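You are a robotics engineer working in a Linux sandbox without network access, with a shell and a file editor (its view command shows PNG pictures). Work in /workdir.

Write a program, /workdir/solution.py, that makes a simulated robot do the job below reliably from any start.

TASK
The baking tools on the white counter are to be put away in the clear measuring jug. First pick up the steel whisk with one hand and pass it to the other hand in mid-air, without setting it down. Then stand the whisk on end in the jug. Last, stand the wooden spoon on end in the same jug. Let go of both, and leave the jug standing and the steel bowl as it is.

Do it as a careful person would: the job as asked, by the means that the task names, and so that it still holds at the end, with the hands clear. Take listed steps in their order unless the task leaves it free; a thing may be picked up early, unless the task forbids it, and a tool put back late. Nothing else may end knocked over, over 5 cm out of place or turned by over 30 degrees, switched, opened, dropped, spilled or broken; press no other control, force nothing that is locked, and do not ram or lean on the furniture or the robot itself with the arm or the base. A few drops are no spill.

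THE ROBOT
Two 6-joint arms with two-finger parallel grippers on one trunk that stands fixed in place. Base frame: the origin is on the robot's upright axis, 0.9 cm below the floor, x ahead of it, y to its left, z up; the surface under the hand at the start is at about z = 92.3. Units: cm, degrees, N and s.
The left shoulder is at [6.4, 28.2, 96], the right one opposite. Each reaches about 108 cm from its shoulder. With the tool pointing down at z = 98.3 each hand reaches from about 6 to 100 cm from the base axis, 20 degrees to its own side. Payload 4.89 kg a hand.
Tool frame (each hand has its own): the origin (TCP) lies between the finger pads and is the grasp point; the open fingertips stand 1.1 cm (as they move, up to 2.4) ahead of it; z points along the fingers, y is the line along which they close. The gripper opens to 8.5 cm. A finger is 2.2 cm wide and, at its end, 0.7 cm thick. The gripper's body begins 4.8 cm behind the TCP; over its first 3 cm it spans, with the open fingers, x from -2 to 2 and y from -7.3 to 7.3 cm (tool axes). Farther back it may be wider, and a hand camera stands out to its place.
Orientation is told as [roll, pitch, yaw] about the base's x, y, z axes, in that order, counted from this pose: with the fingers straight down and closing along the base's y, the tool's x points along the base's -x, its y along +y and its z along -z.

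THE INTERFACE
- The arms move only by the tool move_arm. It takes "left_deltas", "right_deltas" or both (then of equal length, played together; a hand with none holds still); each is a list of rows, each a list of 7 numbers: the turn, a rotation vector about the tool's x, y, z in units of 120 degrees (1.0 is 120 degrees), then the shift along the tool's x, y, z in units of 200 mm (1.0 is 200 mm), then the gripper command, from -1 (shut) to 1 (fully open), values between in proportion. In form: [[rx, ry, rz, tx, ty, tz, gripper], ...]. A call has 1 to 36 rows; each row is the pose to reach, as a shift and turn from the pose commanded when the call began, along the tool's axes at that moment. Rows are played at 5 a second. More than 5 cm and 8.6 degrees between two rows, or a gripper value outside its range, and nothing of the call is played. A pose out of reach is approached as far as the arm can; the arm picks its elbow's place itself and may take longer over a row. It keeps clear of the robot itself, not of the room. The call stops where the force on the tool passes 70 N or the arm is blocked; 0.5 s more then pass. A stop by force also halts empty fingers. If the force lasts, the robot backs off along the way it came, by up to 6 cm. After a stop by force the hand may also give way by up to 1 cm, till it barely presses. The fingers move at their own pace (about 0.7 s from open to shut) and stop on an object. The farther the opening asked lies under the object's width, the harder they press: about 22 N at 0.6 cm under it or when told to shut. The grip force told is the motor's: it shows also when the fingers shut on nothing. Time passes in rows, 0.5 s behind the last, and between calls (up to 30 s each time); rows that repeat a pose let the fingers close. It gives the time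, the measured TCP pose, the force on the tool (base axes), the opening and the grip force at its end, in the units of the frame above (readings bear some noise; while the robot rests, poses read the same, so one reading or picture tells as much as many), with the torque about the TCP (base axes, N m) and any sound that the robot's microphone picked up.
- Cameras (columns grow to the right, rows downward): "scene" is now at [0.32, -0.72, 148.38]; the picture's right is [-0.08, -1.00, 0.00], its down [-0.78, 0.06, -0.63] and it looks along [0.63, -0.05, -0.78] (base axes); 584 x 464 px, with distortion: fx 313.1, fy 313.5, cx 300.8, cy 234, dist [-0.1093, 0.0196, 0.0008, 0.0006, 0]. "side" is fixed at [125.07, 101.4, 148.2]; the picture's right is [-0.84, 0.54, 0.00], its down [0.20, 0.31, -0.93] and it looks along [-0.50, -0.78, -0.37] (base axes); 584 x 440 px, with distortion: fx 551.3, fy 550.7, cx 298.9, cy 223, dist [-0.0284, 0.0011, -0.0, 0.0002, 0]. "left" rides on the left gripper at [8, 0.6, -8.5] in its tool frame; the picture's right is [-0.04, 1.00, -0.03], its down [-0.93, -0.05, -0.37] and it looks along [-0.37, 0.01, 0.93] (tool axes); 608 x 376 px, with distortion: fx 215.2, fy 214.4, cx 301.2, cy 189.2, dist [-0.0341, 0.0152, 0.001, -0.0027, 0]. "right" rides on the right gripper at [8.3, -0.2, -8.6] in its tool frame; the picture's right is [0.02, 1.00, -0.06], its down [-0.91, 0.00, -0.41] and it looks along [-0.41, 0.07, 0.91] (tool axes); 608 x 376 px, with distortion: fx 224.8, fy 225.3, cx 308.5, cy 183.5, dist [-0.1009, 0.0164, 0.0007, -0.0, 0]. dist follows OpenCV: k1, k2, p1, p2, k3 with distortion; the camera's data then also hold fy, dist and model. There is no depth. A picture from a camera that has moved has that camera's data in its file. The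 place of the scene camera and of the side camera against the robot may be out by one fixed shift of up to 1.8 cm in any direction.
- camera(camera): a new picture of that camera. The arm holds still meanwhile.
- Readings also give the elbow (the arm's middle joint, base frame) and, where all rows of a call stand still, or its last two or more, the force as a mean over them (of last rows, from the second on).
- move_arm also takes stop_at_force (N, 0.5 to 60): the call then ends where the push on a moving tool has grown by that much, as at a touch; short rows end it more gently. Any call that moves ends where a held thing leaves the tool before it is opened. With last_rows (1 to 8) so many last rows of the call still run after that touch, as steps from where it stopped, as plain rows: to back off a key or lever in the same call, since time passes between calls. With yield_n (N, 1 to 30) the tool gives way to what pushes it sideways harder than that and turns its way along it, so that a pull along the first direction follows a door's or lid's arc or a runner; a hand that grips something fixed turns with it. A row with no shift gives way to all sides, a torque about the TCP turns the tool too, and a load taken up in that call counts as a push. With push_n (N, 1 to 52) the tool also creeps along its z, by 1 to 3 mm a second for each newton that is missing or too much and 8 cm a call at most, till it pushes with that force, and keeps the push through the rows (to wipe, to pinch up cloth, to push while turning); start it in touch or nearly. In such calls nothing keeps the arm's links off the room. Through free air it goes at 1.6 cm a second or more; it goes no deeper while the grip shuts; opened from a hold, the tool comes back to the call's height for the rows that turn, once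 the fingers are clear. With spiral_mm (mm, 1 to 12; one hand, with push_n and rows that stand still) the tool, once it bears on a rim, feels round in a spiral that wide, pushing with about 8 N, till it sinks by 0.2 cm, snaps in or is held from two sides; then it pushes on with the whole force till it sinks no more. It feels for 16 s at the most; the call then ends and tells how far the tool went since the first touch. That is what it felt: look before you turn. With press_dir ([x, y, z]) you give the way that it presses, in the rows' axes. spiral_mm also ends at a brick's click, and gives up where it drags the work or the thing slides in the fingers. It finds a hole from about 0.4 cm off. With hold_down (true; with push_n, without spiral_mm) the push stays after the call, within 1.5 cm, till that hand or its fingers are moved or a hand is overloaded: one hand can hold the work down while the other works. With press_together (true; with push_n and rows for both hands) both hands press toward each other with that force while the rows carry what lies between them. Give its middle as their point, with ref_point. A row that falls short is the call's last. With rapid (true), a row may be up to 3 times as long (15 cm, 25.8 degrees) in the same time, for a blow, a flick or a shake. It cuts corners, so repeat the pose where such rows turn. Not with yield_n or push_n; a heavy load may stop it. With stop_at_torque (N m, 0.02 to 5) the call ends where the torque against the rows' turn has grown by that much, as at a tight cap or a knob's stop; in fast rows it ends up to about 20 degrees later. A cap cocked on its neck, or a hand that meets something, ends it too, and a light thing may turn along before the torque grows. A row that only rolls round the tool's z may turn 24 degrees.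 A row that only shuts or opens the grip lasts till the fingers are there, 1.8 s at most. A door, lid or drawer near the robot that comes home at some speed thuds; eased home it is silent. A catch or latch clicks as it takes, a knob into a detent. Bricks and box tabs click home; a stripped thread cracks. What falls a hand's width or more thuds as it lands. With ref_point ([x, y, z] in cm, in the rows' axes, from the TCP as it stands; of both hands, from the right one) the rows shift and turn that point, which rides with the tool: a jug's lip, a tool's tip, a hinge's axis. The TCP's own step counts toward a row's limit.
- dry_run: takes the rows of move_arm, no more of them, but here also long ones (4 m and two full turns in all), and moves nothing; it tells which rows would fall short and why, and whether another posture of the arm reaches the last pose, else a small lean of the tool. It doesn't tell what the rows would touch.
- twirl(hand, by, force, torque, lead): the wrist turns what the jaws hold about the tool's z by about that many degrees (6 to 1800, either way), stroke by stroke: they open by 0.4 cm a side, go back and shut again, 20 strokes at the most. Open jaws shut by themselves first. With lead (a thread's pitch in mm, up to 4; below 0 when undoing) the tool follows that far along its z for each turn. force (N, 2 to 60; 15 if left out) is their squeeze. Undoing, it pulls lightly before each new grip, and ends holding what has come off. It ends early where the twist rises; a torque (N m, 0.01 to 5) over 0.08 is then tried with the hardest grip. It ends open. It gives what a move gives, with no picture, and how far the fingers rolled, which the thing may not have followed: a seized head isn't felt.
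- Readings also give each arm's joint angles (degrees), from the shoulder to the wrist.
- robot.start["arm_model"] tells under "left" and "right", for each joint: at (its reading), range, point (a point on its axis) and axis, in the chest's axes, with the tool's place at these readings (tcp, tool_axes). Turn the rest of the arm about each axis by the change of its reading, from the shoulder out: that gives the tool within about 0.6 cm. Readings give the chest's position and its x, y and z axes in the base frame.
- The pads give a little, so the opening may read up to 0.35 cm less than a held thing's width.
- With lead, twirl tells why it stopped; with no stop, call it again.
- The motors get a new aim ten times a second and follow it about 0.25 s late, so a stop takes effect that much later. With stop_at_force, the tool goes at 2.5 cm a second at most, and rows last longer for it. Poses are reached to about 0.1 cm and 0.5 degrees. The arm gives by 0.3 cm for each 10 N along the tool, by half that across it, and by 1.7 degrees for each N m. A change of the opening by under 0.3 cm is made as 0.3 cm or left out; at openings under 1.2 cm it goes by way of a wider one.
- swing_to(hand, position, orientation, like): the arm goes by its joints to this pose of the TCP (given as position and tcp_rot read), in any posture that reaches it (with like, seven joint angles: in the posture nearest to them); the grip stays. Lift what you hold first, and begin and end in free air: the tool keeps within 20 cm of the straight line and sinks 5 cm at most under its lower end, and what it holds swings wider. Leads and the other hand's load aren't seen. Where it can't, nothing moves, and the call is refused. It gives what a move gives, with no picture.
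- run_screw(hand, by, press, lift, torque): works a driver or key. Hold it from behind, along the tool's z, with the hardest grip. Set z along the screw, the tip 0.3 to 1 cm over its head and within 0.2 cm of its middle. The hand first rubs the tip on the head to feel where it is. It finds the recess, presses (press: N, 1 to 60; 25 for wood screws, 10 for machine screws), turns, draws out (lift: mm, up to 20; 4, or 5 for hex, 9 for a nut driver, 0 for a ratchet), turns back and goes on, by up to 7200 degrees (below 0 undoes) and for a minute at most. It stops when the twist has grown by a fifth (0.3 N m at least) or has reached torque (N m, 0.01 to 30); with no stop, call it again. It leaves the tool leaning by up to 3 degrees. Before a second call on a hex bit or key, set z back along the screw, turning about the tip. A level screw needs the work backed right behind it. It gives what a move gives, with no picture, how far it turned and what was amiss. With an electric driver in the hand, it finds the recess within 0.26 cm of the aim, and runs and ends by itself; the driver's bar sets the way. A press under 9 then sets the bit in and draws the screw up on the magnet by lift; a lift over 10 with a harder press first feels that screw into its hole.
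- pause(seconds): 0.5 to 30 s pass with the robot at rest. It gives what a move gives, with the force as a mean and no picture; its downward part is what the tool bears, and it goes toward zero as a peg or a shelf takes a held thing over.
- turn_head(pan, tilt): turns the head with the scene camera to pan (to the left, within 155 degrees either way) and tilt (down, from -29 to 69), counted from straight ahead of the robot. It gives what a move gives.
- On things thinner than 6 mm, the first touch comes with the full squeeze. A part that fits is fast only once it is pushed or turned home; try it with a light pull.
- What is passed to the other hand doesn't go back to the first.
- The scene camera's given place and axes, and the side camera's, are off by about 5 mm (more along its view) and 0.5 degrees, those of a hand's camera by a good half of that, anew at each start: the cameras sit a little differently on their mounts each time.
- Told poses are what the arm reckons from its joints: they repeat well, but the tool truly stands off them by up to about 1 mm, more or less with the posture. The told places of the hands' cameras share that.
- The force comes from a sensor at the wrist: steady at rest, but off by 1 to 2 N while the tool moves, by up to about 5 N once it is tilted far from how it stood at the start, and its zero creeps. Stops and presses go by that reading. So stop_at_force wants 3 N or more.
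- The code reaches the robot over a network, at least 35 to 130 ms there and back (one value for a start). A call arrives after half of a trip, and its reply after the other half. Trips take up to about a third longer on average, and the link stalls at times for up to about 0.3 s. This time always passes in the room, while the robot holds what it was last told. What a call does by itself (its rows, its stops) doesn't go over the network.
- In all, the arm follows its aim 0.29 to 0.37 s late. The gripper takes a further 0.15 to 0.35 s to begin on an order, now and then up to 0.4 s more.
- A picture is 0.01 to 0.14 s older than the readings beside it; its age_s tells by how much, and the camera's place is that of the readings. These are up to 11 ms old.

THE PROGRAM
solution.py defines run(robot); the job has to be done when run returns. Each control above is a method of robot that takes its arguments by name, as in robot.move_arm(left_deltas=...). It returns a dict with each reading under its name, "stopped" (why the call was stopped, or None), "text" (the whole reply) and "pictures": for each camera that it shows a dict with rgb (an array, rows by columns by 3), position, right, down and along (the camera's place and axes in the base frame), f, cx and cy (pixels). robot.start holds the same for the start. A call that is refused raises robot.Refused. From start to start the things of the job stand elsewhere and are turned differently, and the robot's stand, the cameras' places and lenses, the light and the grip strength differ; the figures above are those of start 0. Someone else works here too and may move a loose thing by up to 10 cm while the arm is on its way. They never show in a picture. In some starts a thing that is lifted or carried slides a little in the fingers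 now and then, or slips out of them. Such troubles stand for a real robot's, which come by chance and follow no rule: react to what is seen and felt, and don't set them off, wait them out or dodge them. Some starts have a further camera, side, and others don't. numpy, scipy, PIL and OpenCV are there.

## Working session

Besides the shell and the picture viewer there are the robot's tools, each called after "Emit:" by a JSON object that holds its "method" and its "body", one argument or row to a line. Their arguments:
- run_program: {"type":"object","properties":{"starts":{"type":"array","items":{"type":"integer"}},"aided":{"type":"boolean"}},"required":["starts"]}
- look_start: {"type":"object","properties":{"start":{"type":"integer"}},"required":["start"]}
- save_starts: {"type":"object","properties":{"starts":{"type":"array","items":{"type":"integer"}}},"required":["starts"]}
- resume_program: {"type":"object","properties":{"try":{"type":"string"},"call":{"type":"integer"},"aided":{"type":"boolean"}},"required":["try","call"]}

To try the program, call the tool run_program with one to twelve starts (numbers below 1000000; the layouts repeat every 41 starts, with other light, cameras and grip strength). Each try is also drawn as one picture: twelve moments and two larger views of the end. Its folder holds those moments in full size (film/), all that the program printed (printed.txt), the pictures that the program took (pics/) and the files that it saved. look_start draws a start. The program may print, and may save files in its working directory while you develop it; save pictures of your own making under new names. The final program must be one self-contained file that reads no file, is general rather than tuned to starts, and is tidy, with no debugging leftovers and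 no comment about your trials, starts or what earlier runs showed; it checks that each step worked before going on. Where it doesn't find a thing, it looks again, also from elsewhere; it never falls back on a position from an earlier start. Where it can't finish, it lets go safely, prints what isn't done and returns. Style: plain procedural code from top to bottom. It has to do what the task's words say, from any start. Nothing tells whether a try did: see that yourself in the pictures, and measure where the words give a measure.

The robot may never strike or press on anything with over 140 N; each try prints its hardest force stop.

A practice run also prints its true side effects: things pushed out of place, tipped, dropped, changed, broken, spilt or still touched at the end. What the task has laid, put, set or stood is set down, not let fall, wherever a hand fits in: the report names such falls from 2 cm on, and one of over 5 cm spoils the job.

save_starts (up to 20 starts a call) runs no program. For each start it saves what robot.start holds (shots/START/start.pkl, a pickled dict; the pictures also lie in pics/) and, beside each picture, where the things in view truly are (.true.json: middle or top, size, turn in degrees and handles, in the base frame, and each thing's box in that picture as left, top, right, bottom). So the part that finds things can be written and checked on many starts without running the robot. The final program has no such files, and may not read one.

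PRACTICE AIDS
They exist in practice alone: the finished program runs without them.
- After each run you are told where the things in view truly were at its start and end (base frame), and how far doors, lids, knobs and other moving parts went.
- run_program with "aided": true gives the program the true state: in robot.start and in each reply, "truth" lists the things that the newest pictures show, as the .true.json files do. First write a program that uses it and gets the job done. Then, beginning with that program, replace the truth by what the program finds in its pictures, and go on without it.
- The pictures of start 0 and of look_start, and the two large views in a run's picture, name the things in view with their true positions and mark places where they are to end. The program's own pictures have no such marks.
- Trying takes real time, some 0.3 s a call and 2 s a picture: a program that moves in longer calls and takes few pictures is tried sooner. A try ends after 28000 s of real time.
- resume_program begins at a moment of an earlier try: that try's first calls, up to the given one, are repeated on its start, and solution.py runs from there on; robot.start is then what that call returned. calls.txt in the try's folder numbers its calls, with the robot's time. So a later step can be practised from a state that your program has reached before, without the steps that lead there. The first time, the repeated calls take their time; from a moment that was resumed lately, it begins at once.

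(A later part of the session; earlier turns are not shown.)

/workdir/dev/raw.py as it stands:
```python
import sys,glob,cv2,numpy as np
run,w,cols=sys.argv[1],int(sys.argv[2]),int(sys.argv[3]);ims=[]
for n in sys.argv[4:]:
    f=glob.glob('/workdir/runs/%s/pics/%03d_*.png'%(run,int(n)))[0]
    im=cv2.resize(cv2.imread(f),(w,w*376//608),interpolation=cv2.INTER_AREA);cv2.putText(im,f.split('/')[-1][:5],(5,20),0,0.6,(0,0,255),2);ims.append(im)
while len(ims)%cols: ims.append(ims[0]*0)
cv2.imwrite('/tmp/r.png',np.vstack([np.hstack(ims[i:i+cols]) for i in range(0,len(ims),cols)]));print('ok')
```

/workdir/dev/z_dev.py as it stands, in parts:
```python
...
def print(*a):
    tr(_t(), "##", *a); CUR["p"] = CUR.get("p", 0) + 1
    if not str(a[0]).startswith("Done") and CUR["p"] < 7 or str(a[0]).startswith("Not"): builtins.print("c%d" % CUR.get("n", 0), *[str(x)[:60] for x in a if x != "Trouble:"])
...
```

```bash
cd /workdir && cat src/f_room.py src/g_look.py
```

```text
# ---------------------------------------------------------------- room to move

TRUNK = np.array([(0, 0, z, 8.0) for z in range(90, 160, 8)] + [(*foot(hand), 8.0) for hand in SIDE])
RULED_OUT = 100.0


def gaps_between(balls, others):
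    """For each ball, the gap to the nearest of the others."""
    a, b = balls[..., :3], others[..., :3]
    squares = col(dot(a, a)) + dot(b, b)[..., None, :] - 2 * a @ np.swapaxes(b, -1, -2)
    return (np.sqrt(np.maximum(squares, 0)) - others[..., None, :, 3]).min(-1) - balls[..., 3]


def on_map(job, field, points):
    cells = np.moveaxis(points - [*MAP_CORNER, job.level], -1, 0)[:field.ndim]
    return ndimage.map_coordinates(field, cells, order=1, mode="nearest")


def at_jug(job, thing):
    """Tells whether a thing was last known in the jug or over it."""
    if thing.name not in job.poses or "jug" not in job.poses:
        return False
    offsets = carry(job.poses[thing.name], thing.balls[:, :3]) - place(job.poses["jug"])
    return np.hypot(offsets[:, 0], offsets[:, 1]).min() < JUG.rim_radius


def surroundings(job, hand, but=()):
    """Balls round the trunk, the other arm and the things of the job, save for those named."""
    other, balls = OTHER[hand], [TRUNK]
    if other not in but:
        balls.append(arm_balls(other, joint_angles(job.reading, other), job.reading[other + "_grip_width"]))
        if job.holder == other and job.utensil.name not in but:
            balls.append(moved_balls(held_pose(job), job.utensil.balls))
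    for thing in THINGS:
        if thing.name in job.poses and thing.name not in but and (thing.name not in job.lost or at_jug(job, thing)):
            balls.append(moved_balls(job.poses[thing.name], thing.balls))
    return np.concatenate(balls)


def gaps_around(job, balls, others, low=0):
    """Each ball's gap to everything else; the first few (low) may come near the counter."""
    above = balls[..., 2] - job.level + 20 * (np.arange(balls.shape[-2]) < low)
    free = np.minimum(on_map(job, job.room, balls[..., :3]) - 0.7, above)
    return np.minimum(free - balls[..., 3], gaps_between(balls, others))


def crowding(gaps, scale=1.5):
    return np.exp(-gaps / scale).sum(-1) + RULED_OUT * (gaps.min(-1) < 0)


def exposure(job, load):
    """The cost of holding a utensil where a fall would do harm: high up, near the edge, or over other things."""
    below = load[..., :3] * [1, 1, 0] + (job.level + 3) * UP
    near_edge, over_things = ramp(on_map(job, job.inland, below), 30, -5), ramp(on_map(job, job.room, below), 8, 0)
    return np.mean(5 * near_edge ** 2 + over_things + (load[..., 2] - job.level) / 15, -1)


def joint_strain(job, hand, q, opening, others, load=None, low=0):
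    """The cost of arm postures: for being near to anything, to the arm itself or to the end of its reach."""
    balls = arm_balls(hand, q, opening)
    count = len(hand_balls(opening))
    if load is not None:
        balls, count = np.concatenate([load, balls], -2), count + load.shape[-2]
    own = gaps_between(balls[..., :count, :], balls[..., count:-8, :])
    margin = np.minimum(q - JOINT_LOW, JOINT_HIGH - q)
    return crowding(gaps_around(job, balls, others, low)) + crowding(own, 0.8) + np.exp(-margin / 7).sum(-1)


def strain(job, hand, T, opening, others, load=None, low=0):
    """The cost of tool poses, with a little for the way there."""
    q = joints_for(hand, T)
    good = ~np.isnan(q[:, 0])
    cost = np.full(len(T), 1e6)
    if good.any():
        cost[good] = joint_strain(job, hand, q[good], opening, others, None if load is None else load[good], low)
        cost[good] += np.linalg.norm(q[good] - joint_angles(job.reading, hand), axis=-1) / 400
    return cost


def search(job, cost, bounds, tries=2000):
    """The values within bounds that cost least, and that cost: random tries, then ever closer ones."""
    low, high = np.array(bounds, float).T
    values = job.random.uniform(low, high, (tries, len(low)))
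    costs = np.concatenate([cost(batch) for batch in np.array_split(values, tries // 250)])
    for spread in 0.15 * 0.72 ** np.arange(8):
        best = np.argsort(costs)[:12]
        fresh = np.repeat(values[best], 16, 0)
        fresh = np.clip(fresh + spread * (high - low) * job.random.normal(size=fresh.shape), low, high)
        values, costs = np.concatenate([values[best], fresh]), np.concatenate([costs[best], cost(fresh)])
    return values[costs.argmin()], costs.min()


# ---------------------------------------------------------------- moving

def require(condition, trouble):
    if not condition:
        raise RuntimeError(trouble)


def has_grip(job, hand):
    return job.opening[hand] == 0 and job.reading[hand + "_grip_width"] > 0.45


def held_pose(job):
    return tool_pose(job.reading, job.holder) @ job.hold


def take_hold(job, hand, T):
    """Notes that a hand holds the utensil, which was at T before the pads drew it between them."""
    hold = np.linalg.inv(tool_pose(job.reading, hand)) @ T
    along = unit(axis(hold, 0) * [1, 0, 1])
    job.holder, job.hold = hand, pose_from(place(hold) * [1, 0, 1], np.cross(along, axis(hold, 1)), along)
    job.poses.pop(job.utensil.name, None)
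    job.rounds_since_grip = 0


def leave_hold(job):
    """Notes that the utensil is held no more. It has to be looked for, and so has what it may have pushed."""
    job.poses[job.utensil.name], job.holder = held_pose(job), None
    job.lost.add(job.utensil.name)
    if at_jug(job, job.utensil):
        job.lost, job.done = job.lost | job.done, set()


def play(job, hand, poses, **options):
    """Takes a hand through poses, one a row. Tells whether it was stopped on the way."""
    for part in np.array_split(poses, (len(poses) + 23) // 24):
        rows = np.linalg.inv(tool_pose(job.reading, hand)) @ part
        turns = Rotation.from_matrix(rows[:, :3, :3]).as_rotvec(degrees=True)
        rows = np.column_stack([turns / 120, place(rows) / 20, np.full(len(rows), 2 * job.opening[hand] / OPEN - 1)])
        job.reading = job.robot.move_arm(**{hand + "_deltas": rows.tolist()}, **options)
        if job.holder and not has_grip(job, job.holder):
            leave_hold(job)
            raise RuntimeError("the %s slipped out of the fingers" % job.utensil.name)
        if job.reading["stopped"]:
            require(options, "the arm was stopped: %s" % job.reading["stopped"])
            return True
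    return False


def set_grip(job, hand, opening):
    job.opening[hand] = opening
    play(job, hand, np.array([tool_pose(job.reading, hand)] * 5))


def paced(path_at, step):
    """Poses along a path (given from 0 to 1), at most step apart, with a gentle start and end."""
    fine = np.linspace(0, 1, 60)
    moves = np.linalg.inv(path_at(fine[:-1])) @ path_at(fine[1:])
    turns = np.degrees(Rotation.from_matrix(moves[:, :3, :3]).magnitude())
    way = np.append(0, np.cumsum(np.maximum(np.linalg.norm(place(moves), axis=-1), turns / 1.75) + 1e-6))
    strides = np.array([0.4] + [1.0] * int(way[-1] / step + 0.3) + [0.4, 0.0])
    return path_at(np.interp(way[-1] * np.cumsum(strides) / strides.sum(), way, fine))


def glide(job, hand, goal, step=2.0, **options):
    """Moves a hand straight to a pose. Tells whether a touch ended the move."""
    start = tool_pose(job.reading, hand)
    twist = Rotation.from_matrix(start[:3, :3].T @ goal[:3, :3]).as_rotvec(degrees=True)

    def path_at(t):
        return shift(col(t) * (place(goal) - place(start))) @ start @ turn(twist, t * np.linalg.norm(twist))

    return play(job, hand, paced(path_at, step), **options)


def feel_way(job, hand, goal):
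    """Moves a hand gently to a pose close to other things; it should touch none of them."""
    require(not glide(job, hand, goal, stop_at_force=6), "the %s hand met something on its way" % hand)


def travel(job, hand, goal):
    """Moves a hand to a pose, on a way that is bent clear of everything."""
    start, end = joint_angles(job.reading, hand), joints_for(hand, goal)
    require(not np.isnan(end).any(), "a pose is out of reach")
    others = surroundings(job, hand)
    opening = max(job.opening[hand], job.reading[hand + "_grip_width"])

    def joints_at(bends, t):
        t = col(t)
        early, late = bends[..., None, :6], bends[..., None, 6:]
        return start + t * (end - start) + 4 * t * (1 - t) * ((1 - t) * early + t * late)

    def strains(q):
        if job.holder != hand:
            return joint_strain(job, hand, q, opening, others)
        load = moved_balls(arm_at(hand, q)[0] @ job.hold, job.utensil.balls)
        return 4 * joint_strain(job, hand, q, opening, others, load) + 0.4 * exposure(job, load)

    def cost(bends):
        return strains(joints_at(bends, times)).mean(-1) + np.linalg.norm(bends, axis=-1) / 150

    count = np.clip(np.abs((end - start) * [2, 2, 1.5, 1, 1, 0.6]).max() / (2 if job.holder == hand else 3.5), 5, 40)
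    lifts = np.array([[0, -a, -b * a, -a - b * a, 0, 0] * 2 for a in (0, 6, 12, 20, 30) for b in (-1, 0)], float)
    for effort in (1, 1.5, 2):
        times = np.linspace(0, 1, int(effort * count))
        bends, direct = np.zeros(12), strains(joints_at(np.zeros(12), times))
        if direct.max() > min(direct[[0, -1]].max() + 0.15, 2):
            spread = effort * np.array([7, 7, 9, 14, 14, 14] * 2)
            bends, _ = climb(job.random, lambda b: -cost(b), lifts[cost(lifts).argmin()], spread, int(8 * effort), 30)
        _, free_stretches = ndimage.label(strains(joints_at(bends, np.linspace(0, 1, 80))) < RULED_OUT)
        if free_stretches == 1:
            break
    require(free_stretches == 1, "there is no free way for the arm")
    play(job, hand, paced(lambda t: arm_at(hand, joints_at(bends, t))[0], 3.2 if job.holder == hand else 4.0))


# ---------------------------------------------------------------- looking

def line_of_sight(reading, hand):
    """A hand camera's place in the tool frame, aimed at the middle of what the fingers leave free."""
    picture, to_tool = reading["pictures"][hand], np.linalg.inv(tool_pose(reading, hand))
    along = to_tool[:3, :3] @ picture["along"]
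    top = np.arctan2(-along[0], along[2]) - np.arctan2(picture["cy"], picture["f"])
    middle = (top + np.radians(34)) / 2
    return pose_from((to_tool @ [*picture["position"], 1])[:3], [-np.sin(middle), 0, np.cos(middle)], X)


def look(job, hand):
    return make_view(hand, job.robot.camera(camera=hand)["pictures"][hand], job.reading)


def look_from(job, hand, targets, distance, directions, keep_off=TRUNK):
    """Brings a free hand's camera to see some points, from near the best of some directions, and looks."""
    others = np.concatenate([surroundings(job, hand), keep_off])
    screens = surroundings(job, hand, but=[thing.name for thing in THINGS])
    middle = np.mean(targets, 0)

    def poses(values):
        slope = np.radians(values[:, 1:2])
        away = np.cos(slope) * heading(values[:, 0]) + np.sin(slope) * UP
        eye = pose_from(middle + values[:, 2:3] * away, -away, foot(hand) - middle - 60 * UP) @ turn(UP, values[:, 3])
        return eye, eye @ np.linalg.inv(job.sight[hand])

    def hidden(eye, target):
        ray = target + col(np.linspace(0.25, 0.85, 8)) * (place(eye) - target)[:, None]
        return ramp(gaps_around(job, np.pad(ray, ((0, 0), (0, 0), (0, 1))), screens, 8), 4, -1).max(-1)

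    def cost(values):
        eye, T = poses(values)
        askew = 1 + (axis(eye, 2) @ unit(directions).T).min(-1)
        return (strain(job, hand, T, OPEN, others) + 1.5 * sum(hidden(eye, target) for target in targets) + 4 * askew
                + ((values[:, 2] - distance) / 18) ** 2 + (values[:, 3] / 150) ** 2)

    values, least = search(job, cost, [(-200, 200), (10, 89), (distance - 5, distance + 45), (-90, 90)], 1200)
    if least < RULED_OUT:
        job.opening[hand] = OPEN
        travel(job, hand, poses(values[None])[1][0])
    return look(job, hand)


def lookout(job, hand, ahead, step):
    """A pose high over the counter; the steps from 0 to 7 look ever farther out."""
    eye, target = carry(turn(UP, ahead), np.array([[36 + 4.6 * step, SIDE[hand] * 19 + 3 * (-1) ** step, 42],
                                                   [45 + 7.5 * step, SIDE[hand] * 12 - 3, -4]]) + ARM_FOOT[2] * UP)
    eyes = eye + col(sorted(range(-50, 51), key=abs)) * unit((foot(hand) - eye) * [1, 1, 0])
    poses = pose_from(eyes, target - eyes, -heading(ahead)) @ np.linalg.inv(job.sight[hand])
    bend = joints_for(hand, poses)[:, 2]
    return poses[np.argmax((bend > 25) & (np.linalg.norm((eyes - foot(hand))[:, :2], axis=-1) > 27))]


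def note(job, thing, T):
    """Notes where a thing rests; what stands in the jug goes along with it."""
    if thing is JUG:
        for name in job.done:
            job.poses[name] = shift(place(T) - place(job.poses["jug"])) @ job.poses[name]
    job.poses[thing.name] = T


def rub_out(job):
    """Takes the things of the job off the map of what else stands on the counter, once their places are known,
    and with them the specks that lie wholly close to them."""
    heights, touching = job.heights, np.ones((3, 3))
    tops = np.concatenate([plan_view(job.level, 1.0) + col(heights) * UP, col(0 * heights)], -1)
    for thing in THINGS:
        if thing.name in job.mapped - job.lost:
            gaps = gaps_between(tops, moved_balls(job.poses[thing.name], thing.balls))
            reach = 1.5 if thing is JUG else np.where(heights < 7, 4, 2)
            patches, _ = ndimage.label(heights * (gaps > reach), touching)
            heights *= (patches > 0) & np.isin(patches, patches[gaps > np.max(reach) + 2.5])
    job.mapped &= job.lost
    patches, _ = ndimage.label(heights, touching)
    solid = (patches > 0) & (np.bincount(patches.ravel())[patches] >= 7)
    job.room = ndimage.distance_transform_edt(np.arange(MAP_SIZE[2]) > col(np.where(solid, heights, -1)))


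def chart(job, views):
    """Finds the counter's height and extent, the things of the job, and what else stands there. A thing that is
    not clearly seen stays lost, and its likeliest place is noted for a closer look."""
    clouds = stereo_clouds(views)
    job.level = counter_level(views, clouds)
    job.top = counter_top(views, job.level)
    job.inland = ndimage.distance_transform_edt(job.top) - ndimage.distance_transform_edt(~job.top)
    squares = plan_view(job.level, 1.0)
    near = job.top & (np.minimum(*(np.linalg.norm(squares - foot(hand), axis=-1) for hand in SIDE)) < 116)
    for thing in THINGS:
        if thing.name not in job.done:
            T, score = find(views[6::3] + views[-2:-1] if thing is JUG else views, thing, job.level, near)
            if score > thing.least_score:
                note(job, thing, T)
                job.lost.discard(thing.name)
            elif T is not None and thing.name in job.lost and not at_jug(job, thing):
                note(job, thing, T)
    job.heights, job.mapped = height_map(clouds, job.level), {thing.name for thing in THINGS}
    rub_out(job)


def survey(job):
    """Looks all over the counter; if it has done so before, from other places."""
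    ahead, views = job.ahead + (0 if job.top is None else job.random.uniform(-12, 12)), []
    for step in range(8):
        for hand in SIDE:
            travel(job, hand, lookout(job, hand, ahead, step))
            views.append(look(job, hand))
    chart(job, views)


def looks_down_on(views, thing, T):
    """Tells whether a view shows the thing steeply enough to tell how far away it is."""
    return any(unit(view.eye - place(T))[2] > 0.62 for view in best_views(views, thing, T, len(views)))


def confirm(job, thing, views):
    """Tells whether the views show a resting thing about where it was last seen, and corrects its pose."""
    (T, score), *rivals = fits_along(views, thing, job.poses[thing.name], job.level)
    bar = max([thing.least_score] + [s - 0.02 for rival, s in rivals if np.linalg.norm(place(rival - T)) > 2.5])
    exact = thing is not JUG or looks_down_on(views, thing, T)
    if score < bar or np.linalg.norm(place(T - job.poses[thing.name])) > (2.5 if exact else 4):
        job.lost.add(thing.name)
        return False
    if exact:
        note(job, thing, T)
    return True


def has_moved(job, thing, views):
    """Tells whether the views show the place where a thing rested, but not the thing in it."""
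    views = best_views(views, thing, job.poses[thing.name], len(views))
    return bool(views) and not confirm(job, thing, views)


def seek(job, thing):
    """Looks for a lost thing from several sides round its last place, and then all over the counter."""
    if thing.name in job.poses:
        spot = place(job.poses[thing.name]) * [1, 1, 0] + job.level * UP
        hand = min((hand for hand in SIDE if hand != job.holder), key=lambda hand: np.linalg.norm(foot(hand) - spot))
        near = job.top & (np.linalg.norm(plan_view(job.level, 1.0) - spot, axis=-1) < (16 if thing is JUG else 35))
        views = []
        for aside, margin in ((-35, None), (35, 0.08), (0, 0)):
            direction = heading(bearing(foot(hand) - spot) + aside) + 1.5 * UP
            views.append(look_from(job, hand, [spot + 3 * UP], 43, [direction]))
            if margin is not None:
                T, score = find(views, thing, job.level, near)
                if score > thing.least_score + margin:
                    note(job, thing, T)
                    job.lost.discard(thing.name)
                    return rub_out(job)
    if job.holder is None:
        survey(job)
    require(thing.name not in job.lost, "the %s is not to be seen" % thing.name)


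def fit_anywhere(job, views, thing, pose_of, bounds, spread, tries, last):
    """Like fit, but from anywhere within bounds; where in doubt, near the last known pose."""
    def cost(values):
        T = pose_of(values)
        return 0.07 * ramp(np.linalg.norm(place(T - last), axis=-1), 1.5, 5) - match(views, thing, T)

    return fit(views, thing, pose_of, search(job, cost, bounds, tries)[0], spread)


def check_hold(job, views):
    """Corrects the held utensil's pose for any sliding between the pads; a wide swing has to show clearly."""
    thing, tool = job.utensil, tool_pose(job.reading, job.holder)
    along = axis(job.hold, 0)

    def pose_of(values):
        slid = turn(Y, values[..., 2]) @ shift(values[..., :1] * along + values[..., 1:2] * np.cross(along, Y))
        return tool @ slid @ job.hold @ turn(X, values[..., 3] * (thing is SPOON))

    def likelihood(found):
        values, score = found
        return score - 0.07 * ramp(np.linalg.norm(values[:3] / spread[:3]), 1, 7)

    if not best_views(views, thing, held_pose(job), 1):
        return
    bounds, spread = [(-5, 5), (-1.5, 1.5), (-35, 35), (-20, 20)], [0.6, 0.4, 3, 6]
    fits = [fit(views, thing, pose_of, np.zeros(4), spread),
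            fit_anywhere(job, views, thing, pose_of, bounds, spread, 2000, held_pose(job))]
    values, _ = max(fits, key=likelihood)
    slides = np.linspace(-13, 13, 11) - dot(place(job.hold), along)
    fits += [fit(views, thing, pose_of, [slide, *values[1:]], spread) for slide in slides if 2 < abs(slide) < 13]
    values, score = max(fits, key=likelihood)
    bounds = [(-6, 6), (-2.5, 2.5), (-100, 100), (-20, 20)]
    swung = fit_anywhere(job, views, thing, pose_of, bounds, spread, 8000, held_pose(job))
    if swung[1] > max(score, thing.least_score) + 0.15:
        values, score = swung
    if score > thing.least_score:
        job.hold = np.linalg.inv(tool) @ pose_of(values)


def seen_in_jug(job, thing, views):
    """Tells whether the views show the utensil standing in the jug, and notes how it stands."""
    best, last = thing.least_in_jug, job.poses[thing.name]
    for end in thing.end_grips:
        def pose_of(values):
            return pose_in_jug(job, thing, end, values)

        room = JUG.floor_radius + 0.8 - lowest_ball(thing, end)[3]
        bounds = [(-200, 200), (2 * thing.foot_back - 1, room), (-room, room), (-100, 100), (4, 5.5)]
        values, score = fit_anywhere(job, views, thing, pose_of, bounds, [4, 0.4, 0.4, 15, 0.3], 5000, last)
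        if score > best:
            best, job.poses[thing.name] = score, pose_of(values)
    return best > thing.least_in_jug


def check_jug(job):
    """Looks, with both hands and from several sides, which of the utensils let go at the jug stand in it."""
    for steepness, aside in ((1.5, 90), (0.8, 30), (2.5, 150)):
        unseen = [thing for thing in UTENSILS if thing.name in job.lost and at_jug(job, thing)]
        if job.holder or not unseen:
            return
        spot, across = place(job.poses["jug"]), heading(bearing(axis(job.poses[unseen[0].name], 0)) + aside)
        hands = sorted(SIDE, key=lambda hand: np.linalg.norm(job.reading[hand + "_position"] - spot))
        targets, directions = spot + col([5, 19]) * UP, steepness * UP + [across, -across]
        views = [look_from(job, hand, targets, 36, directions) for hand in hands]
        job.lost.discard("jug")
        if not confirm(job, JUG, views):
            seek(job, JUG)
        job.done |= {thing.name for thing in unseen if seen_in_jug(job, thing, views)}
        job.lost -= job.done
        rub_out(job)
```

```bash
cd /workdir && cat src/h_plan.py
```

```text
# ---------------------------------------------------------------- choosing grips and poses

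def raised(hand, T, height):
    """A pose higher up; far out it also comes nearer, to stay in reach."""
    back = (foot(hand) - place(T)) * [1, 1, 0]
    return shift(height * (UP + 0.5 * col(ramp(np.linalg.norm(back, axis=-1), 78, 90)) * unit(back))) @ T


def fingertip_height(T, opening):
    """The height of the lowest corner of the fingertips."""
    return place(T)[..., 2] - np.abs(T[..., 2, :3]) @ [1.1, opening / 2 + 0.7, fingertips_ahead(opening)]


def with_fingertips_at(T, opening, height):
    return T @ shift(col((height - fingertip_height(T, opening)) / T[..., 2, 2]) * UP)


def picking_pose(job, thing, values, moved=np.eye(4)):
    """Tool poses that grip a lying utensil, from: where along it, the tilt along it, the tilt across it,
    and whether the camera is toward its head (over 0) or not."""
    T = moved @ job.poses[thing.name]
    along = unit(axis(T, 0) * [1, 1, 0])
    tilts = np.tan(np.radians(values[..., 1:3]))
    z = tilts[..., :1] * along + tilts[..., 1:] * np.cross(UP, along) - UP
    tool = pose_from(place(T) + values[..., :1] * axis(T, 0), z, np.where(values[..., 3:] > 0, along, -along))
    return with_fingertips_at(tool, thing.thick, job.level + 0.1)


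def picking_bounds(thing):
    return [thing.shaft, (-45, 45), (-20, 20), (-1, 1)]


def picking_cost(job, hand, thing, values, moved=np.eye(4)):
    T, opening = picking_pose(job, thing, values, moved), thing.thick + 3
    others = surroundings(job, hand, but=(OTHER[hand], thing.name))
    awkward = (values[:, 1] / 45) ** 2 + (values[:, 2] / (8 * thing.thick)) ** 2 + 0.8 * (values[:, 3] <= 0)
    stretched = np.isnan(joints_for(hand, with_fingertips_at(T, opening, job.level + 7))[:, 0])
    return (awkward + 4 * stretched + strain(job, hand, T, opening, others, low=4)
            + strain(job, hand, raised(hand, T, 12), opening, others))


def taking_pose(thing, end, inset, slant):
    """The pose, in a utensil's frame, of a tool that holds it by one end, or by inset farther in. With end 1 the
    head points away from the hand, with -1 the handle."""
    return pose_from(col(thing.end_grips[end] + end * inset) * X, end * heading(slant), end * X)


def lowest_ball(thing, end):
    return thing.balls[np.argmax(end * thing.balls[:, 0])]


def pose_in_jug(job, thing, end, values):
    """Poses of a utensil that stands in the jug, from: the bearing it leans to, how far its foot stands back
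    and aside, its spin, and how far from the middle it passes the rim."""
    centre, lean, aside = place(job.poses["jug"]), heading(values[..., 0]), heading(values[..., 0] + 90)
    lowest = lowest_ball(thing, end)
    base = centre - values[..., 1:2] * lean + values[..., 2:3] * aside + (JUG.floor + lowest[3]) * UP
    down = base - (centre + values[..., 4:5] * lean + JUG.height * UP)
    return pose_from(base, np.cross(down, aside), end * down) @ turn(X, values[..., 3]) @ shift(-lowest[:3])


def way_out(T, end, slant):
    """The shift that takes a standing utensil clear of the rim: straight up, or with slant 1 along itself."""
    out = unit((1 - slant) * UP - slant * end * axis(T, 0))
    return out / out[..., 2:] * (JUG.height + 2.5)


def wall_gaps(job, balls):
    """The gaps between the jug's wall and balls in or over it."""
    offset = balls[..., :3] - place(job.poses["jug"])
    inside = np.interp(offset[..., 2], [0, JUG.height], [JUG.floor_radius, JUG.rim_radius])
    inside = inside - np.hypot(offset[..., 0], offset[..., 1])
    above = offset[..., 2] - JUG.height
    return np.where(above > 0, np.hypot(inside, above), inside) - balls[..., 3]


STANDING_BOUNDS = [(-200, 200), (-1, 4), (-3.5, 3.5), (-200, 200), (3.6, 4.0), (0, 1)]


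def standing_cost(job, hand, thing, end, holds, values):
    """The cost of ways to stand a utensil in the jug; values as for pose_in_jug, and the slant of the way in.
    The other arm counts once the hand holds the utensil."""
    T = pose_in_jug(job, thing, end, values)
    out, tool = way_out(T, end, values[:, 5:]), T @ np.linalg.inv(holds)
    but = [thing.name, "jug"] + ([] if job.holder == hand else [OTHER[hand]])
    others, load = surroundings(job, hand, but), moved_balls(shift(out) @ T, thing.balls)
    cost = strain(job, hand, shift(out) @ tool, thing.thick, surroundings(job, hand, but + ["whisk"]), load)
    good = cost < RULED_OUT
    T, out, tool = T[good], out[good], tool[good]
    way = shift(col(np.linspace(0, 1, 11)) * out[:, None])
    passing = moved_balls(way @ T[:, None], thing.balls)
    fingers = moved_balls(way[:, :6] @ tool[:, None], hand_balls(thing.thick)[:6])
    wall, beside = wall_gaps(job, passing), gaps_between(passing, others)
    leading = end * thing.balls[:, 0] > 9
    for weight, gaps in ((2, wall), (4, wall[:, 7:, leading]), (0.5, beside), (0.8, beside[..., leading]),
                         (3, gaps_between(fingers, others))):
        cost[good] += weight * np.exp(-gaps.min((1, 2)) / 0.6)
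    body = moved_balls(tool, hand_balls(thing.thick + 3)[4:])
    cost[good] += crowding(gaps_between(body, moved_balls(job.poses["jug"], JUG.balls)), 0.5)
    cost[good] += strain(job, hand, tool, thing.thick + 3, others) + 0.5 * np.abs(values[good, 1] - thing.foot_back)
    return cost


def plan_directly(job, hand, thing, end):
    """The best way for one hand to pick a utensil up and stand it in the jug."""
    def cost(values):
        costs = picking_cost(job, hand, thing, values[:, :4])
        good = values[costs < RULED_OUT]
        holds = np.linalg.inv(picking_pose(job, thing, good[:, :4])) @ job.poses[thing.name]
        costs[costs < RULED_OUT] += standing_cost(job, hand, thing, end, holds, good[:, 4:])
        return costs

    last = thing.shaft[end < 0]
    bounds = [sorted([last, last + 3 * end]), sorted([0, 45 * end])] + picking_bounds(thing)[2:]
    values, least = search(job, cost, bounds + STANDING_BOUNDS, 6000)
    return SimpleNamespace(cost=least, hand=hand, picking=values[:4], end=end, passing=False)


def plan_taking(job, hand, thing, end, most_inset=0, room=lambda taking: 0):
    """The inset and slant of the grip from which a hand best stands a utensil in the jug, and its cost."""
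    def cost(values):
        inset, slant = np.maximum(values[:, 0], 0), values[:, 1]
        taking = taking_pose(thing, end, inset, slant)
        return (standing_cost(job, hand, thing, end, np.linalg.inv(taking), values[:, 2:]) + room(taking)
                + inset / 2 + ((slant - 42) / 40) ** 2)

    bounds = [(-most_inset, most_inset), (30, 65 + 3 * most_inset)]
    values, least = search(job, cost, bounds + STANDING_BOUNDS, 5000)
    return max(values[0], 0), values[1], least


def hands_crowding(thing, giving, taking, margin):
    """The cost of two grips on a utensil, given in its frame, for the hands being near each other."""
    shut, opened = (gaps_between(moved_balls(giving, hand_balls(thing.thick + wider)),
                                 moved_balls(taking, hand_balls(thing.thick + 2 * wider))) for wider in (0, 2))
    return crowding(np.minimum(shut, opened) - margin, 1.0)


def has_room_to_take(job, taking):
    """Tells whether the free hand can come straight to a grip on the held utensil, given in the utensil's frame."""
    giver, taker = job.holder, OTHER[job.holder]
    q = joints_for(taker, held_pose(job) @ taking @ shift(-col([0, 3, 6, 9]) * UP))
    if np.isnan(q).any() or hands_crowding(job.utensil, np.linalg.inv(job.hold), taking, 0) >= RULED_OUT:
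        return False
    other_arm = arm_balls(giver, joint_angles(job.reading, giver), 0)[len(hand_balls(0)):]
    others = np.concatenate([surroundings(job, taker, but=[giver]), other_arm])
    return gaps_around(job, arm_balls(taker, q, job.opening[taker]), others).min() > 1


def plan_passing(job, hand, thing, end):
    """The best way for one hand to pick a utensil up and for the other to take it and stand it in the jug."""
    inset, slant, first = plan_taking(job, OTHER[hand], thing, end)

    def cost(values):
        giving = np.linalg.inv(job.poses[thing.name]) @ picking_pose(job, thing, values)
        return (picking_cost(job, hand, thing, values) + ((values[:, 0] - thing.balance) / 9) ** 2
                + hands_crowding(thing, giving, taking_pose(thing, end, inset, slant), 1))

    values, second = search(job, cost, picking_bounds(thing))
    return SimpleNamespace(cost=first + second, hand=hand, picking=values, end=end, passing=True)


def plan_for(job, thing):
    """The whisk has to be passed; once that is done, it stays with the hand that took it, if that can reach it."""
    hands = SIDE if thing is SPOON else [job.taker] if job.taker else []
    plans = [plan_directly(job, hand, thing, end) for hand in hands for end in thing.end_grips]
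    if thing is SPOON or all(plan.cost >= RULED_OUT for plan in plans):
        plans += [plan_passing(job, hand, thing, end) for hand in SIDE for end in thing.end_grips]
    return min(plans, key=lambda plan: plan.cost)


def plan_slide(job, thing):
    """A hand, its grip and its path to slide a lying utensil over the counter into the other hand's reach.
    Where the utensil already lies against something, it may stay as close."""
    hand = min(SIDE, key=lambda hand: np.linalg.norm(foot(hand) - place(job.poses[thing.name])))
    picking, first = search(job, lambda values: picking_cost(job, hand, thing, values), picking_bounds(thing))
    grip, others = picking_pose(job, thing, picking), surroundings(job, hand, but=(OTHER[hand], thing.name))
    balls = thing.balls.copy()
    balls[:, 3] += np.minimum(gaps_around(job, moved_balls(job.poses[thing.name], balls), others, len(balls)) - 1, 0)

    def moved(values, t):
        way = col(t) * values[..., :3] + col(4 * t * (1 - t)) * values[..., 3:6]
        return shift(place(grip) + way * [1, 1, 0]) @ turn(UP, way[..., 2]) @ shift(-place(grip))

    def cost(values):
        costs = picking_cost(job, OTHER[hand], thing, values[:, 6:], moved(values, 1))
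        good, on_the_way = costs < RULED_OUT, []
        for t in np.linspace(0.05, 1, 20):
            step = moved(values[good], t)
            load = moved_balls(step @ job.poses[thing.name], balls)
            on_the_way.append(strain(job, hand, step @ grip, thing.thick, others, load, len(balls) + 4)
                              + exposure(job, load) + np.exp(-on_map(job, job.inland, load[..., :3]) / 3).sum(-1))
        costs[good] += np.max(on_the_way, 0) + 2 * np.mean(on_the_way, 0)
        return costs + np.linalg.norm(values[:, :6] / [20, 20, 90, 20, 20, 90], axis=-1)

    bounds = [(-40, 40), (-40, 40), (-120, 120), (-8, 8), (-8, 8), (-25, 25)]
    values, second = search(job, cost, bounds + picking_bounds(thing), 8000)
    require(first + second < RULED_OUT, "the %s is out of reach" % thing.name)
    return hand, picking, lambda t: moved(values, t)


def plan_meeting(job):
    """Where the hands meet: the giver's pose, and the taker's in the utensil's frame. It is low over the counter's
    middle, with the pads near upright, so that a utensil that slips out is not sent rolling to the edge."""
    thing, end, giver, taker = job.utensil, job.plan.end, job.holder, OTHER[job.holder]
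    others = surroundings(job, giver, but=(taker,))
    inset, slant, _ = plan_taking(job, taker, thing, end, 8,
                                  lambda taking: hands_crowding(thing, np.linalg.inv(job.hold), taking, 0.3))

    def poses(values):
        T = turn(UP, job.ahead) @ shift(values[:, :3] + job.level * UP) @ turn(UP, values[:, 3] + 90 - 90 * end)
        T = T @ turn(Y, end * values[:, 4]) @ turn(X, values[:, 5])
        return T, T @ np.linalg.inv(job.hold), taking_pose(thing, end, inset, np.copysign(slant, values[:, 6]))

    def cost(values):
        T, giving, taking = poses(values)
        ready = T @ taking @ shift(-9 * UP)
        q = [joints_for(hand, pose) for hand, pose in ((giver, giving), (taker, T @ taking), (taker, ready),
                                                       (giver, giving @ shift(-9 * UP)))]
        good = ~np.isnan(sum(q)[:, 0])
        T, load = T[good], moved_balls(T[good], thing.balls)
        sideways = np.abs(np.sin(2 * np.arcsin(giving[good, 2, 1])))
        costs = np.full(len(values), 1e6)
        costs[good] = (strain(job, giver, giving[good], thing.thick + 2, others, load)
                       + strain(job, taker, T @ taking[good], thing.thick + 4, others)
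                       + strain(job, taker, ready[good], thing.thick + 4, others)
                       + crowding(gaps_between(arm_balls(giver, q[0][good], thing.thick + 2),
                                               arm_balls(taker, q[1][good], thing.thick + 4)))
                       + exposure(job, load) + 1.2 * sideways
                       + ramp(np.linalg.norm(place(T) - foot(taker), axis=-1), 78, 100))
        return costs

    bounds = [(40, 95), (-40, 40), (7, 50), (-150, 150), (-10, 70), (-80, 80), (-1, 1)]
    values, least = search(job, cost, bounds, 5000)
    require(least < RULED_OUT, "there is no room for the hands to meet")
    return [T[0] for T in poses(values[None])[1:]]
```

```bash
cd /workdir && cmp solution.py dev/final_v5.py && echo same && wc -l solution.py && grep -n "DEV\|open(\|pickle\|truth" solution.py; python3 - <<'E'
import ast,re
s=open('solution.py').read();t=ast.parse(s)
names=[n.name for n in t.body if isinstance(n,ast.FunctionDef)]+[x.id for n in t.body if isinstance(n,ast.Assign) for tg in n.targets for x in ast.walk(tg) if isinstance(x,ast.Name)]
print([n for n in names if len(re.findall(r'\b'+n+r'\b',s))<2])
E
ls runs | tail -3
```

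```text
same
1540 solution.py
['run']
037_start453
037_start457
037_start458
```

Emit:
{"method": "run_program", "body": {
  "starts": [615,616,617,618,619,620,621,622,623,624]
}}

```text
start 615: the program ran to its end; ended at 235 s after 106 calls; force stops 0; side effects: none; picture: runs/038_start615/film.png
truly, at the start (base frame, cm): whisk middle [55.2, -13.7, 95.0], turned 83.0 degrees; jug top [90.2, 23.9, 92.7], turned -9.0 degrees; wooden spoon middle [75.8, 12.3, 93.1], turned 137.0 degrees; tomato ketchup bottle flip lid middle [68.3, -14.5, 112.4], turned to -0.0 degrees (shut 0.0, open 150.0); tomato ketchup bottle middle [68.3, -14.5, 102.1], turned -33.0 degrees; tumbler middle [74.6, -1.5, 96.9], turned 32.0 degrees; measuring jug middle [91.6, 23.7, 99.6], turned -9.0 degrees
truly, at the end (base frame, cm): whisk middle [86.1, 23.8, 104.9], turned -15.0 degrees; jug top [90.0, 23.6, 92.7], turned -15.0 degrees; wooden spoon middle [93.8, 25.8, 105.8], turned -4.0 degrees; tomato ketchup bottle flip lid middle [68.3, -14.5, 112.4], turned to -0.0 degrees (shut 0.0, open 150.0); tomato ketchup bottle middle [68.3, -14.5, 102.1], turned -33.0 degrees
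truly, parts that move: tomato ketchup bottle flip lid turns from 0 (shut) to 150 (open) degrees: -0 at the start, -0 to -0 on the way, -0 at the end; top peninsula drawer slides from 0 (shut) to 380 (open) mm: 0 at the start, 0 to 0 on the way, 0 at the end; middle peninsula drawer slides from 0 (shut) to 380 (open) mm: 0 at the start, 0 to 0 on the way, 0 at the end
Done: the whisk stands in the jug.
Done: the spoon stands in the jug.

start 616: the program ran to its end; ended at 278 s after 125 calls; force stops 0; side effects: none; picture: runs/038_start616/film.png
truly, at the start (base frame, cm): whisk middle [55.7, -11.1, 95.0], turned 43.0 degrees; jug top [103.5, 7.8, 92.7], turned 130.0 degrees; wooden spoon middle [77.7, -20.2, 93.1], turned 19.0 degrees; snowflake ornament middle [80.9, 4.6, 99.9], turned 104.0 degrees
truly, at the end (base frame, cm): whisk middle [99.6, 8.7, 104.8], turned -3.0 degrees; jug top [103.5, 7.8, 92.7], turned 130.0 degrees; wooden spoon middle [101.3, 3.5, 106.3], turned -161.0 degrees
truly, parts that move: top peninsula drawer slides from 0 (shut) to 380 (open) mm: 0 at the start, 0 to 0 on the way, 0 at the end
Trouble: the whisk is not where it was
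Done: the whisk stands in the jug.
Done: the spoon stands in the jug.

start 617: the program ran to its end; ended at 297 s after 136 calls; force stops 0; side effects: none; picture: runs/038_start617/film.png
truly, at the start (base frame, cm): whisk middle [81.4, -1.1, 94.2], turned 31.0 degrees; jug top [96.3, 18.6, 91.9], turned 49.0 degrees; wooden spoon middle [103.0, -6.5, 92.3], turned 91.0 degrees; candy-striped tree ornament middle [70.7, 13.0, 100.3], turned 169.0 degrees
truly, at the end (base frame, cm): whisk middle [91.5, 19.0, 104.4], turned -35.0 degrees; jug top [95.2, 17.9, 91.9], turned 39.0 degrees; wooden spoon middle [94.0, 22.0, 104.9], turned 134.0 degrees
truly, parts that move: top peninsula drawer slides from 0 (shut) to 380 (open) mm: 0 at the start, 0 to 0 on the way, 0 at the end
Trouble: the whisk slipped out of the fingers
Done: the whisk stands in the jug.
Done: the spoon stands in the jug.

start 618: the program ran to its end; ended at 250 s after 114 calls; force stops 0; side effects: none; picture: runs/038_start618/film.png
truly, at the start (base frame, cm): whisk middle [64.4, 5.3, 95.1], turned -169.0 degrees; jug top [98.0, 28.1, 92.8], turned 141.0 degrees; wooden spoon middle [87.4, -1.2, 93.2], turned -109.0 degrees; dish soap middle [76.1, 27.2, 103.6], turned 139.0 degrees
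truly, at the end (base frame, cm): whisk middle [95.2, 30.0, 105.6], turned -53.0 degrees; jug top [98.0, 28.1, 92.8], turned 141.0 degrees; wooden spoon middle [97.2, 33.1, 107.0], turned -66.0 degrees; dish soap middle [76.1, 27.2, 103.6], turned 139.0 degrees
truly, parts that move: top peninsula drawer slides from 0 (shut) to 380 (open) mm: 0 at the start, 0 to 0 on the way, 0 at the end
Done: the whisk stands in the jug.
Done: the spoon stands in the jug.

start 619: the program ran to its end; ended at 255 s after 114 calls; force stops 0; side effects: none; picture: runs/038_start619/film.png
truly, at the start (base frame, cm): whisk middle [64.3, -28.6, 93.3], turned 148.0 degrees; jug top [73.5, 13.3, 91.0], turned -57.0 degrees; wooden spoon middle [96.4, -2.1, 91.4], turned 47.0 degrees; measuring jug middle [74.3, 12.1, 97.9], turned -57.0 degrees; small gingerbread ornament middle [67.1, -5.0, 97.5], turned 160.0 degrees; tumbler middle [73.7, -19.7, 95.2], turned 172.0 degrees
truly, at the end (base frame, cm): whisk middle [75.5, 15.9, 103.6], turned -141.0 degrees; jug top [73.5, 13.3, 91.0], turned -57.0 degrees; wooden spoon middle [75.4, 9.3, 104.1], turned -95.0 degrees
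truly, parts that move: top peninsula drawer slides from 0 (shut) to 380 (open) mm: 0 at the start, 0 to 0 on the way, 0 at the end; tomato ketchup bottle flip lid turns from 0 (shut) to 150 (open) degrees: -0 at the start, -0 to -0 on the way, -0 at the end
Done: the whisk stands in the jug.
Done: the spoon stands in the jug.

start 620: the program ran to its end; ended at 229 s after 107 calls; force stops 0; side effects: none; picture: runs/038_start620/film.png
truly, at the start (base frame, cm): whisk middle [60.3, -3.8, 94.9], turned -3.0 degrees; jug top [82.0, 24.1, 92.7], turned -66.0 degrees; wooden spoon middle [86.4, -22.0, 93.0], turned 47.0 degrees
truly, at the end (base frame, cm): whisk middle [80.2, 27.4, 104.7], turned -51.0 degrees; jug top [82.0, 24.0, 92.7], turned -66.0 degrees; wooden spoon middle [82.0, 19.5, 106.0], turned 126.0 degrees
truly, parts that move: top peninsula drawer slides from 0 (shut) to 380 (open) mm: 0 at the start, 0 to 0 on the way, 0 at the end
Done: the whisk stands in the jug.
Done: the spoon stands in the jug.

start 621: the program ran to its end; ended at 246 s after 114 calls; force stops 0; side effects: none; picture: runs/038_start621/film.png
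truly, at the start (base frame, cm): whisk middle [56.9, -16.9, 95.0], turned 124.0 degrees; jug top [83.6, 23.0, 92.7], turned 112.0 degrees; wooden spoon middle [83.4, -0.4, 93.1], turned 40.0 degrees; tumbler middle [66.9, 7.0, 96.9], turned -136.0 degrees; measuring jug middle [83.1, 24.3, 99.6], turned 112.0 degrees; lid middle [77.6, -35.5, 102.4], turned -113.0 degrees
truly, at the end (base frame, cm): whisk middle [79.9, 22.3, 104.9], turned 17.0 degrees; jug top [83.7, 23.1, 92.7], turned 112.0 degrees; wooden spoon middle [87.9, 21.1, 106.0], turned 12.0 degrees; lid middle [77.6, -35.5, 102.4], turned -113.0 degrees
truly, parts that move: top peninsula drawer slides from 0 (shut) to 380 (open) mm: 0 at the start, 0 to 0 on the way, 0 at the end; middle peninsula drawer slides from 0 (shut) to 380 (open) mm: 0 at the start, 0 to 0 on the way, 0 at the end
Done: the whisk stands in the jug.
Done: the spoon stands in the jug.

start 622: the program ran to its end; ended at 260 s after 115 calls; force stops 0; side effects: none; picture: runs/038_start622/film.png
truly, at the start (base frame, cm): whisk middle [57.1, -2.5, 93.7], turned 81.0 degrees; jug top [77.9, 16.1, 91.4], turned 3.0 degrees; wooden spoon middle [59.8, -28.9, 91.8], turned -165.0 degrees; tumbler middle [62.3, -45.4, 95.6], turned -21.0 degrees; measuring jug middle [79.4, 16.2, 98.3], turned 3.0 degrees; can of soup middle [73.4, -2.8, 96.5], turned -114.0 degrees
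truly, at the end (base frame, cm): whisk middle [75.9, 13.4, 103.9], turned 49.0 degrees; jug top [77.9, 16.1, 91.4], turned 3.0 degrees; wooden spoon middle [76.1, 20.2, 104.6], turned 82.0 degrees; tumbler middle [62.3, -45.4, 95.6], turned -21.0 degrees
truly, parts that move: top peninsula drawer slides from 0 (shut) to 380 (open) mm: 0 at the start, 0 to 0 on the way, 0 at the end
Done: the whisk stands in the jug.
Done: the spoon stands in the jug.

start 623: the program ran to its end; ended at 301 s after 134 calls; force stops 0; side effects: snowflake tipped; snowflake was pushed out of place; picture: runs/038_start623/film.png
truly, at the start (base frame, cm): whisk middle [57.6, -19.2, 94.5], turned -70.0 degrees; jug top [97.8, 26.6, 92.3], turned 128.0 degrees; wooden spoon middle [76.1, 0.7, 92.7], turned -176.0 degrees; snowflake ornament middle [66.7, 17.3, 100.0], turned 155.0 degrees; tumbler middle [77.0, -11.1, 96.5], turned 136.0 degrees
truly, at the end (base frame, cm): whisk middle [94.6, 27.6, 104.6], turned -19.0 degrees; jug top [97.9, 26.5, 92.3], turned 127.0 degrees; wooden spoon middle [92.9, 26.0, 106.1], turned -33.0 degrees
truly, parts that move: top peninsula drawer slides from 0 (shut) to 380 (open) mm: 0 at the start, 0 to 0 on the way, 0 at the end
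Trouble: the spoon slipped out of the fingers
Done: the whisk stands in the jug.
Done: the spoon stands in the jug.

start 624: the program ran to its end; ended at 278 s after 125 calls; force stops 0; side effects: none; picture: runs/038_start624/film.png
truly, at the start (base frame, cm): whisk middle [58.9, 5.2, 94.9], turned -141.0 degrees; jug top [90.5, 14.3, 92.6], turned 64.0 degrees; wooden spoon middle [62.4, -6.3, 93.0], turned -137.0 degrees; lid middle [60.7, -30.4, 102.1], turned -67.0 degrees; spice jar middle [60.7, -30.4, 97.4], turned -67.0 degrees
truly, at the end (base frame, cm): whisk middle [88.9, 17.0, 105.3], turned -73.0 degrees; jug top [90.5, 14.3, 92.6], turned 64.0 degrees; wooden spoon middle [93.5, 10.9, 105.6], turned -80.0 degrees; lid middle [60.7, -30.4, 102.1], turned -67.0 degrees; spice jar middle [60.7, -30.4, 97.4], turned -67.0 degrees
truly, parts that move: top peninsula drawer slides from 0 (shut) to 380 (open) mm: 0 at the start, 0 to 0 on the way, 0 at the end
Trouble: the whisk is not where it was
Done: the whisk stands in the jug.
Done: the spoon stands in the jug.
```

```bash
cd /workdir && cat dev/calls.py | head -30; OMP_NUM_THREADS=1 python3 dev/calls.py 038_start623 70 105 | cut -c1-200; ls runs/038_start623/pics | grep png | tr '\n' ' '; ls runs/038_start623/film
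```

```text
import sys,glob,json,os
run=sys.argv[1];a=int(sys.argv[2]);b=int(sys.argv[3]) if len(sys.argv)>3 else 999
P=[f for f in sorted(glob.glob('/workdir/runs/%s/pics/*.json'%run)) if '/000_' not in f];k=0;last=0;out=''
for l in open('/workdir/runs/%s/calls.txt'%run):
    w=l.split()
    if len(w)<4 or not w[0].isdigit(): continue
    n,t=int(w[0]),float(w[1])
    if w[3]=='camera':
        f=P[k];k+=1
        if a<=n<=b: out+='[c%d %.0fs %s z%.0f] '%(n,t,os.path.basename(f)[:5],json.load(open(f))['position'][2])
    elif a<=n<=b: out+='%.1f '%(t-last)
    last=t
print(out)
3.2 [c71 146s 089_l z132] 1.9 [c73 148s 091_r z124] 7.7 2.9 [c76 158s 095_r z112] 3.9 [c78 162s 097_r z105] 3.4 2.4 1.3 2.2 1.3 2.3 [c85 176s 106_r z100] 2.6 5.2 3.3 [c89 187s 111_l z126] [c90 187s 11
000_left.png 000_right.png 000_scene.png 000_side.png 005_left.png 007_right.png 009_left.png 012_right.png 014_left.png 016_right.png 019_left.png 021_right.png 023_left.png 026_right.png 028_left.png 030_right.png 033_left.png 035_right.png 037_left.png 040_right.png 044_right.png 047_right.png 056_right.png 061_left.png 062_right.png 075_right.png 076_left.png 081_right.png 089_left.png 091_right.png 095_right.png 097_right.png 106_right.png 111_left.png 112_right.png 125_left.png 127_left.png 130_left.png 132_left.png 140_left.png 146_right.png 147_left.png 152_right.png 159_left.png 161_right.png 00_0s.png
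01_16s.png
02_28s.png
03_64s.png
04_85s.png
05_108s.png
06_129s.png
07_156s.png
08_187s.png
09_229s.png
10_257s.png
11_301s.png
```

View /workdir/runs/038_start623/film.png

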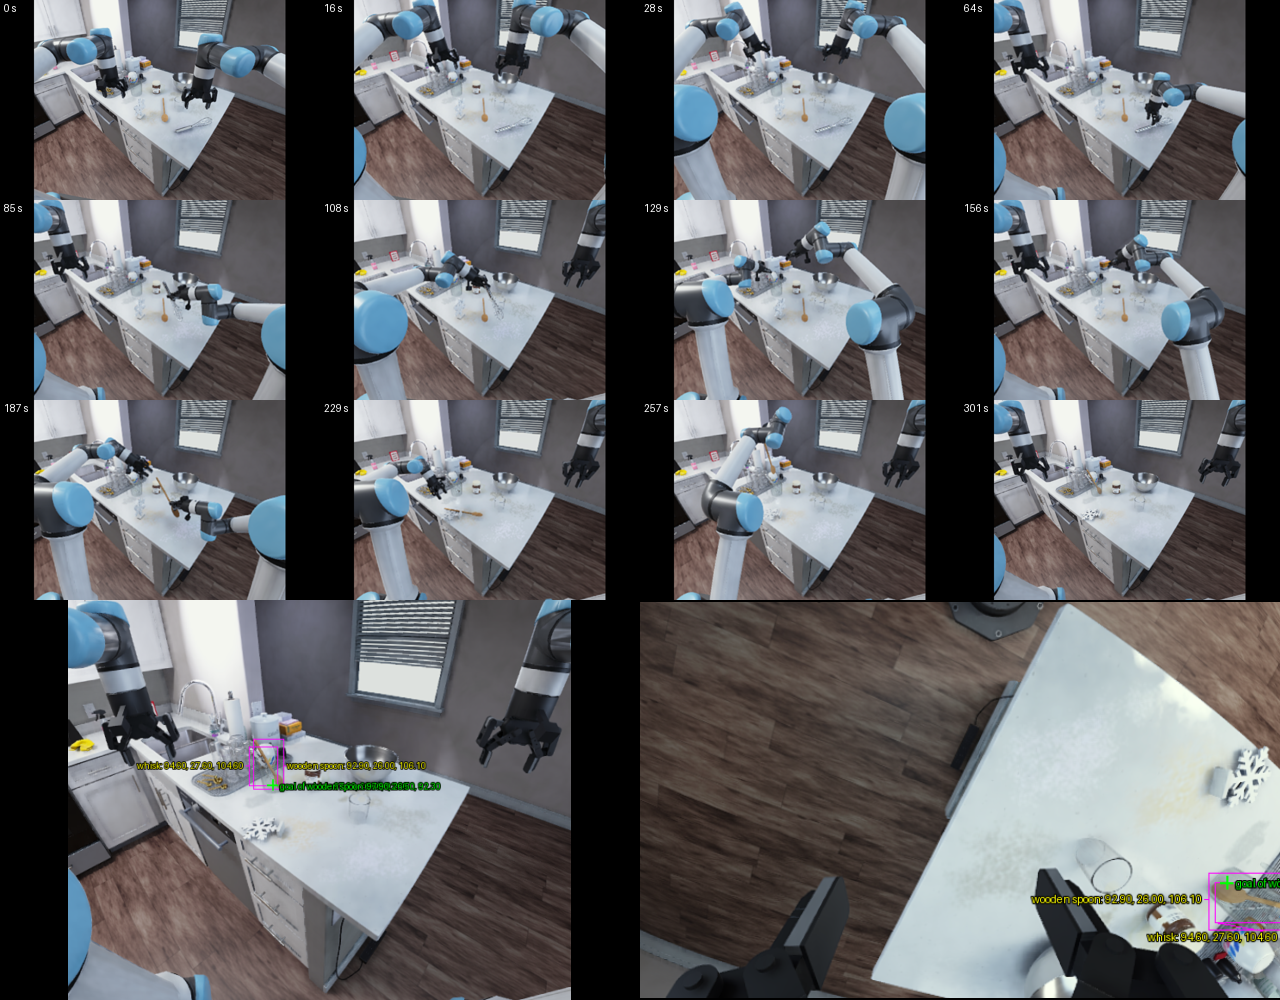

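```bash
cd /workdir && OMP_NUM_THREADS=1 python3 dev/calls.py 038_start623 86 112; OMP_NUM_THREADS=1 python3 dev/raw.py 038_start623 480 3 111 112 125 127 130 132
```

```text
2.6 5.2 3.3 [c89 187s 111_l z126] [c90 187s 112_r z102] 2.9 3.4 2.7 2.3 2.2 3.9 3.3 2.3 3.5 3.4 [c101 217s 125_l z132] 2.1 [c103 219s 127_l z132] 10.1 [c105 229s 130_l z118] 4.0 [c107 233s 132_l z112] 3.7 1.7 1.3 2.3 1.4 
ok
```

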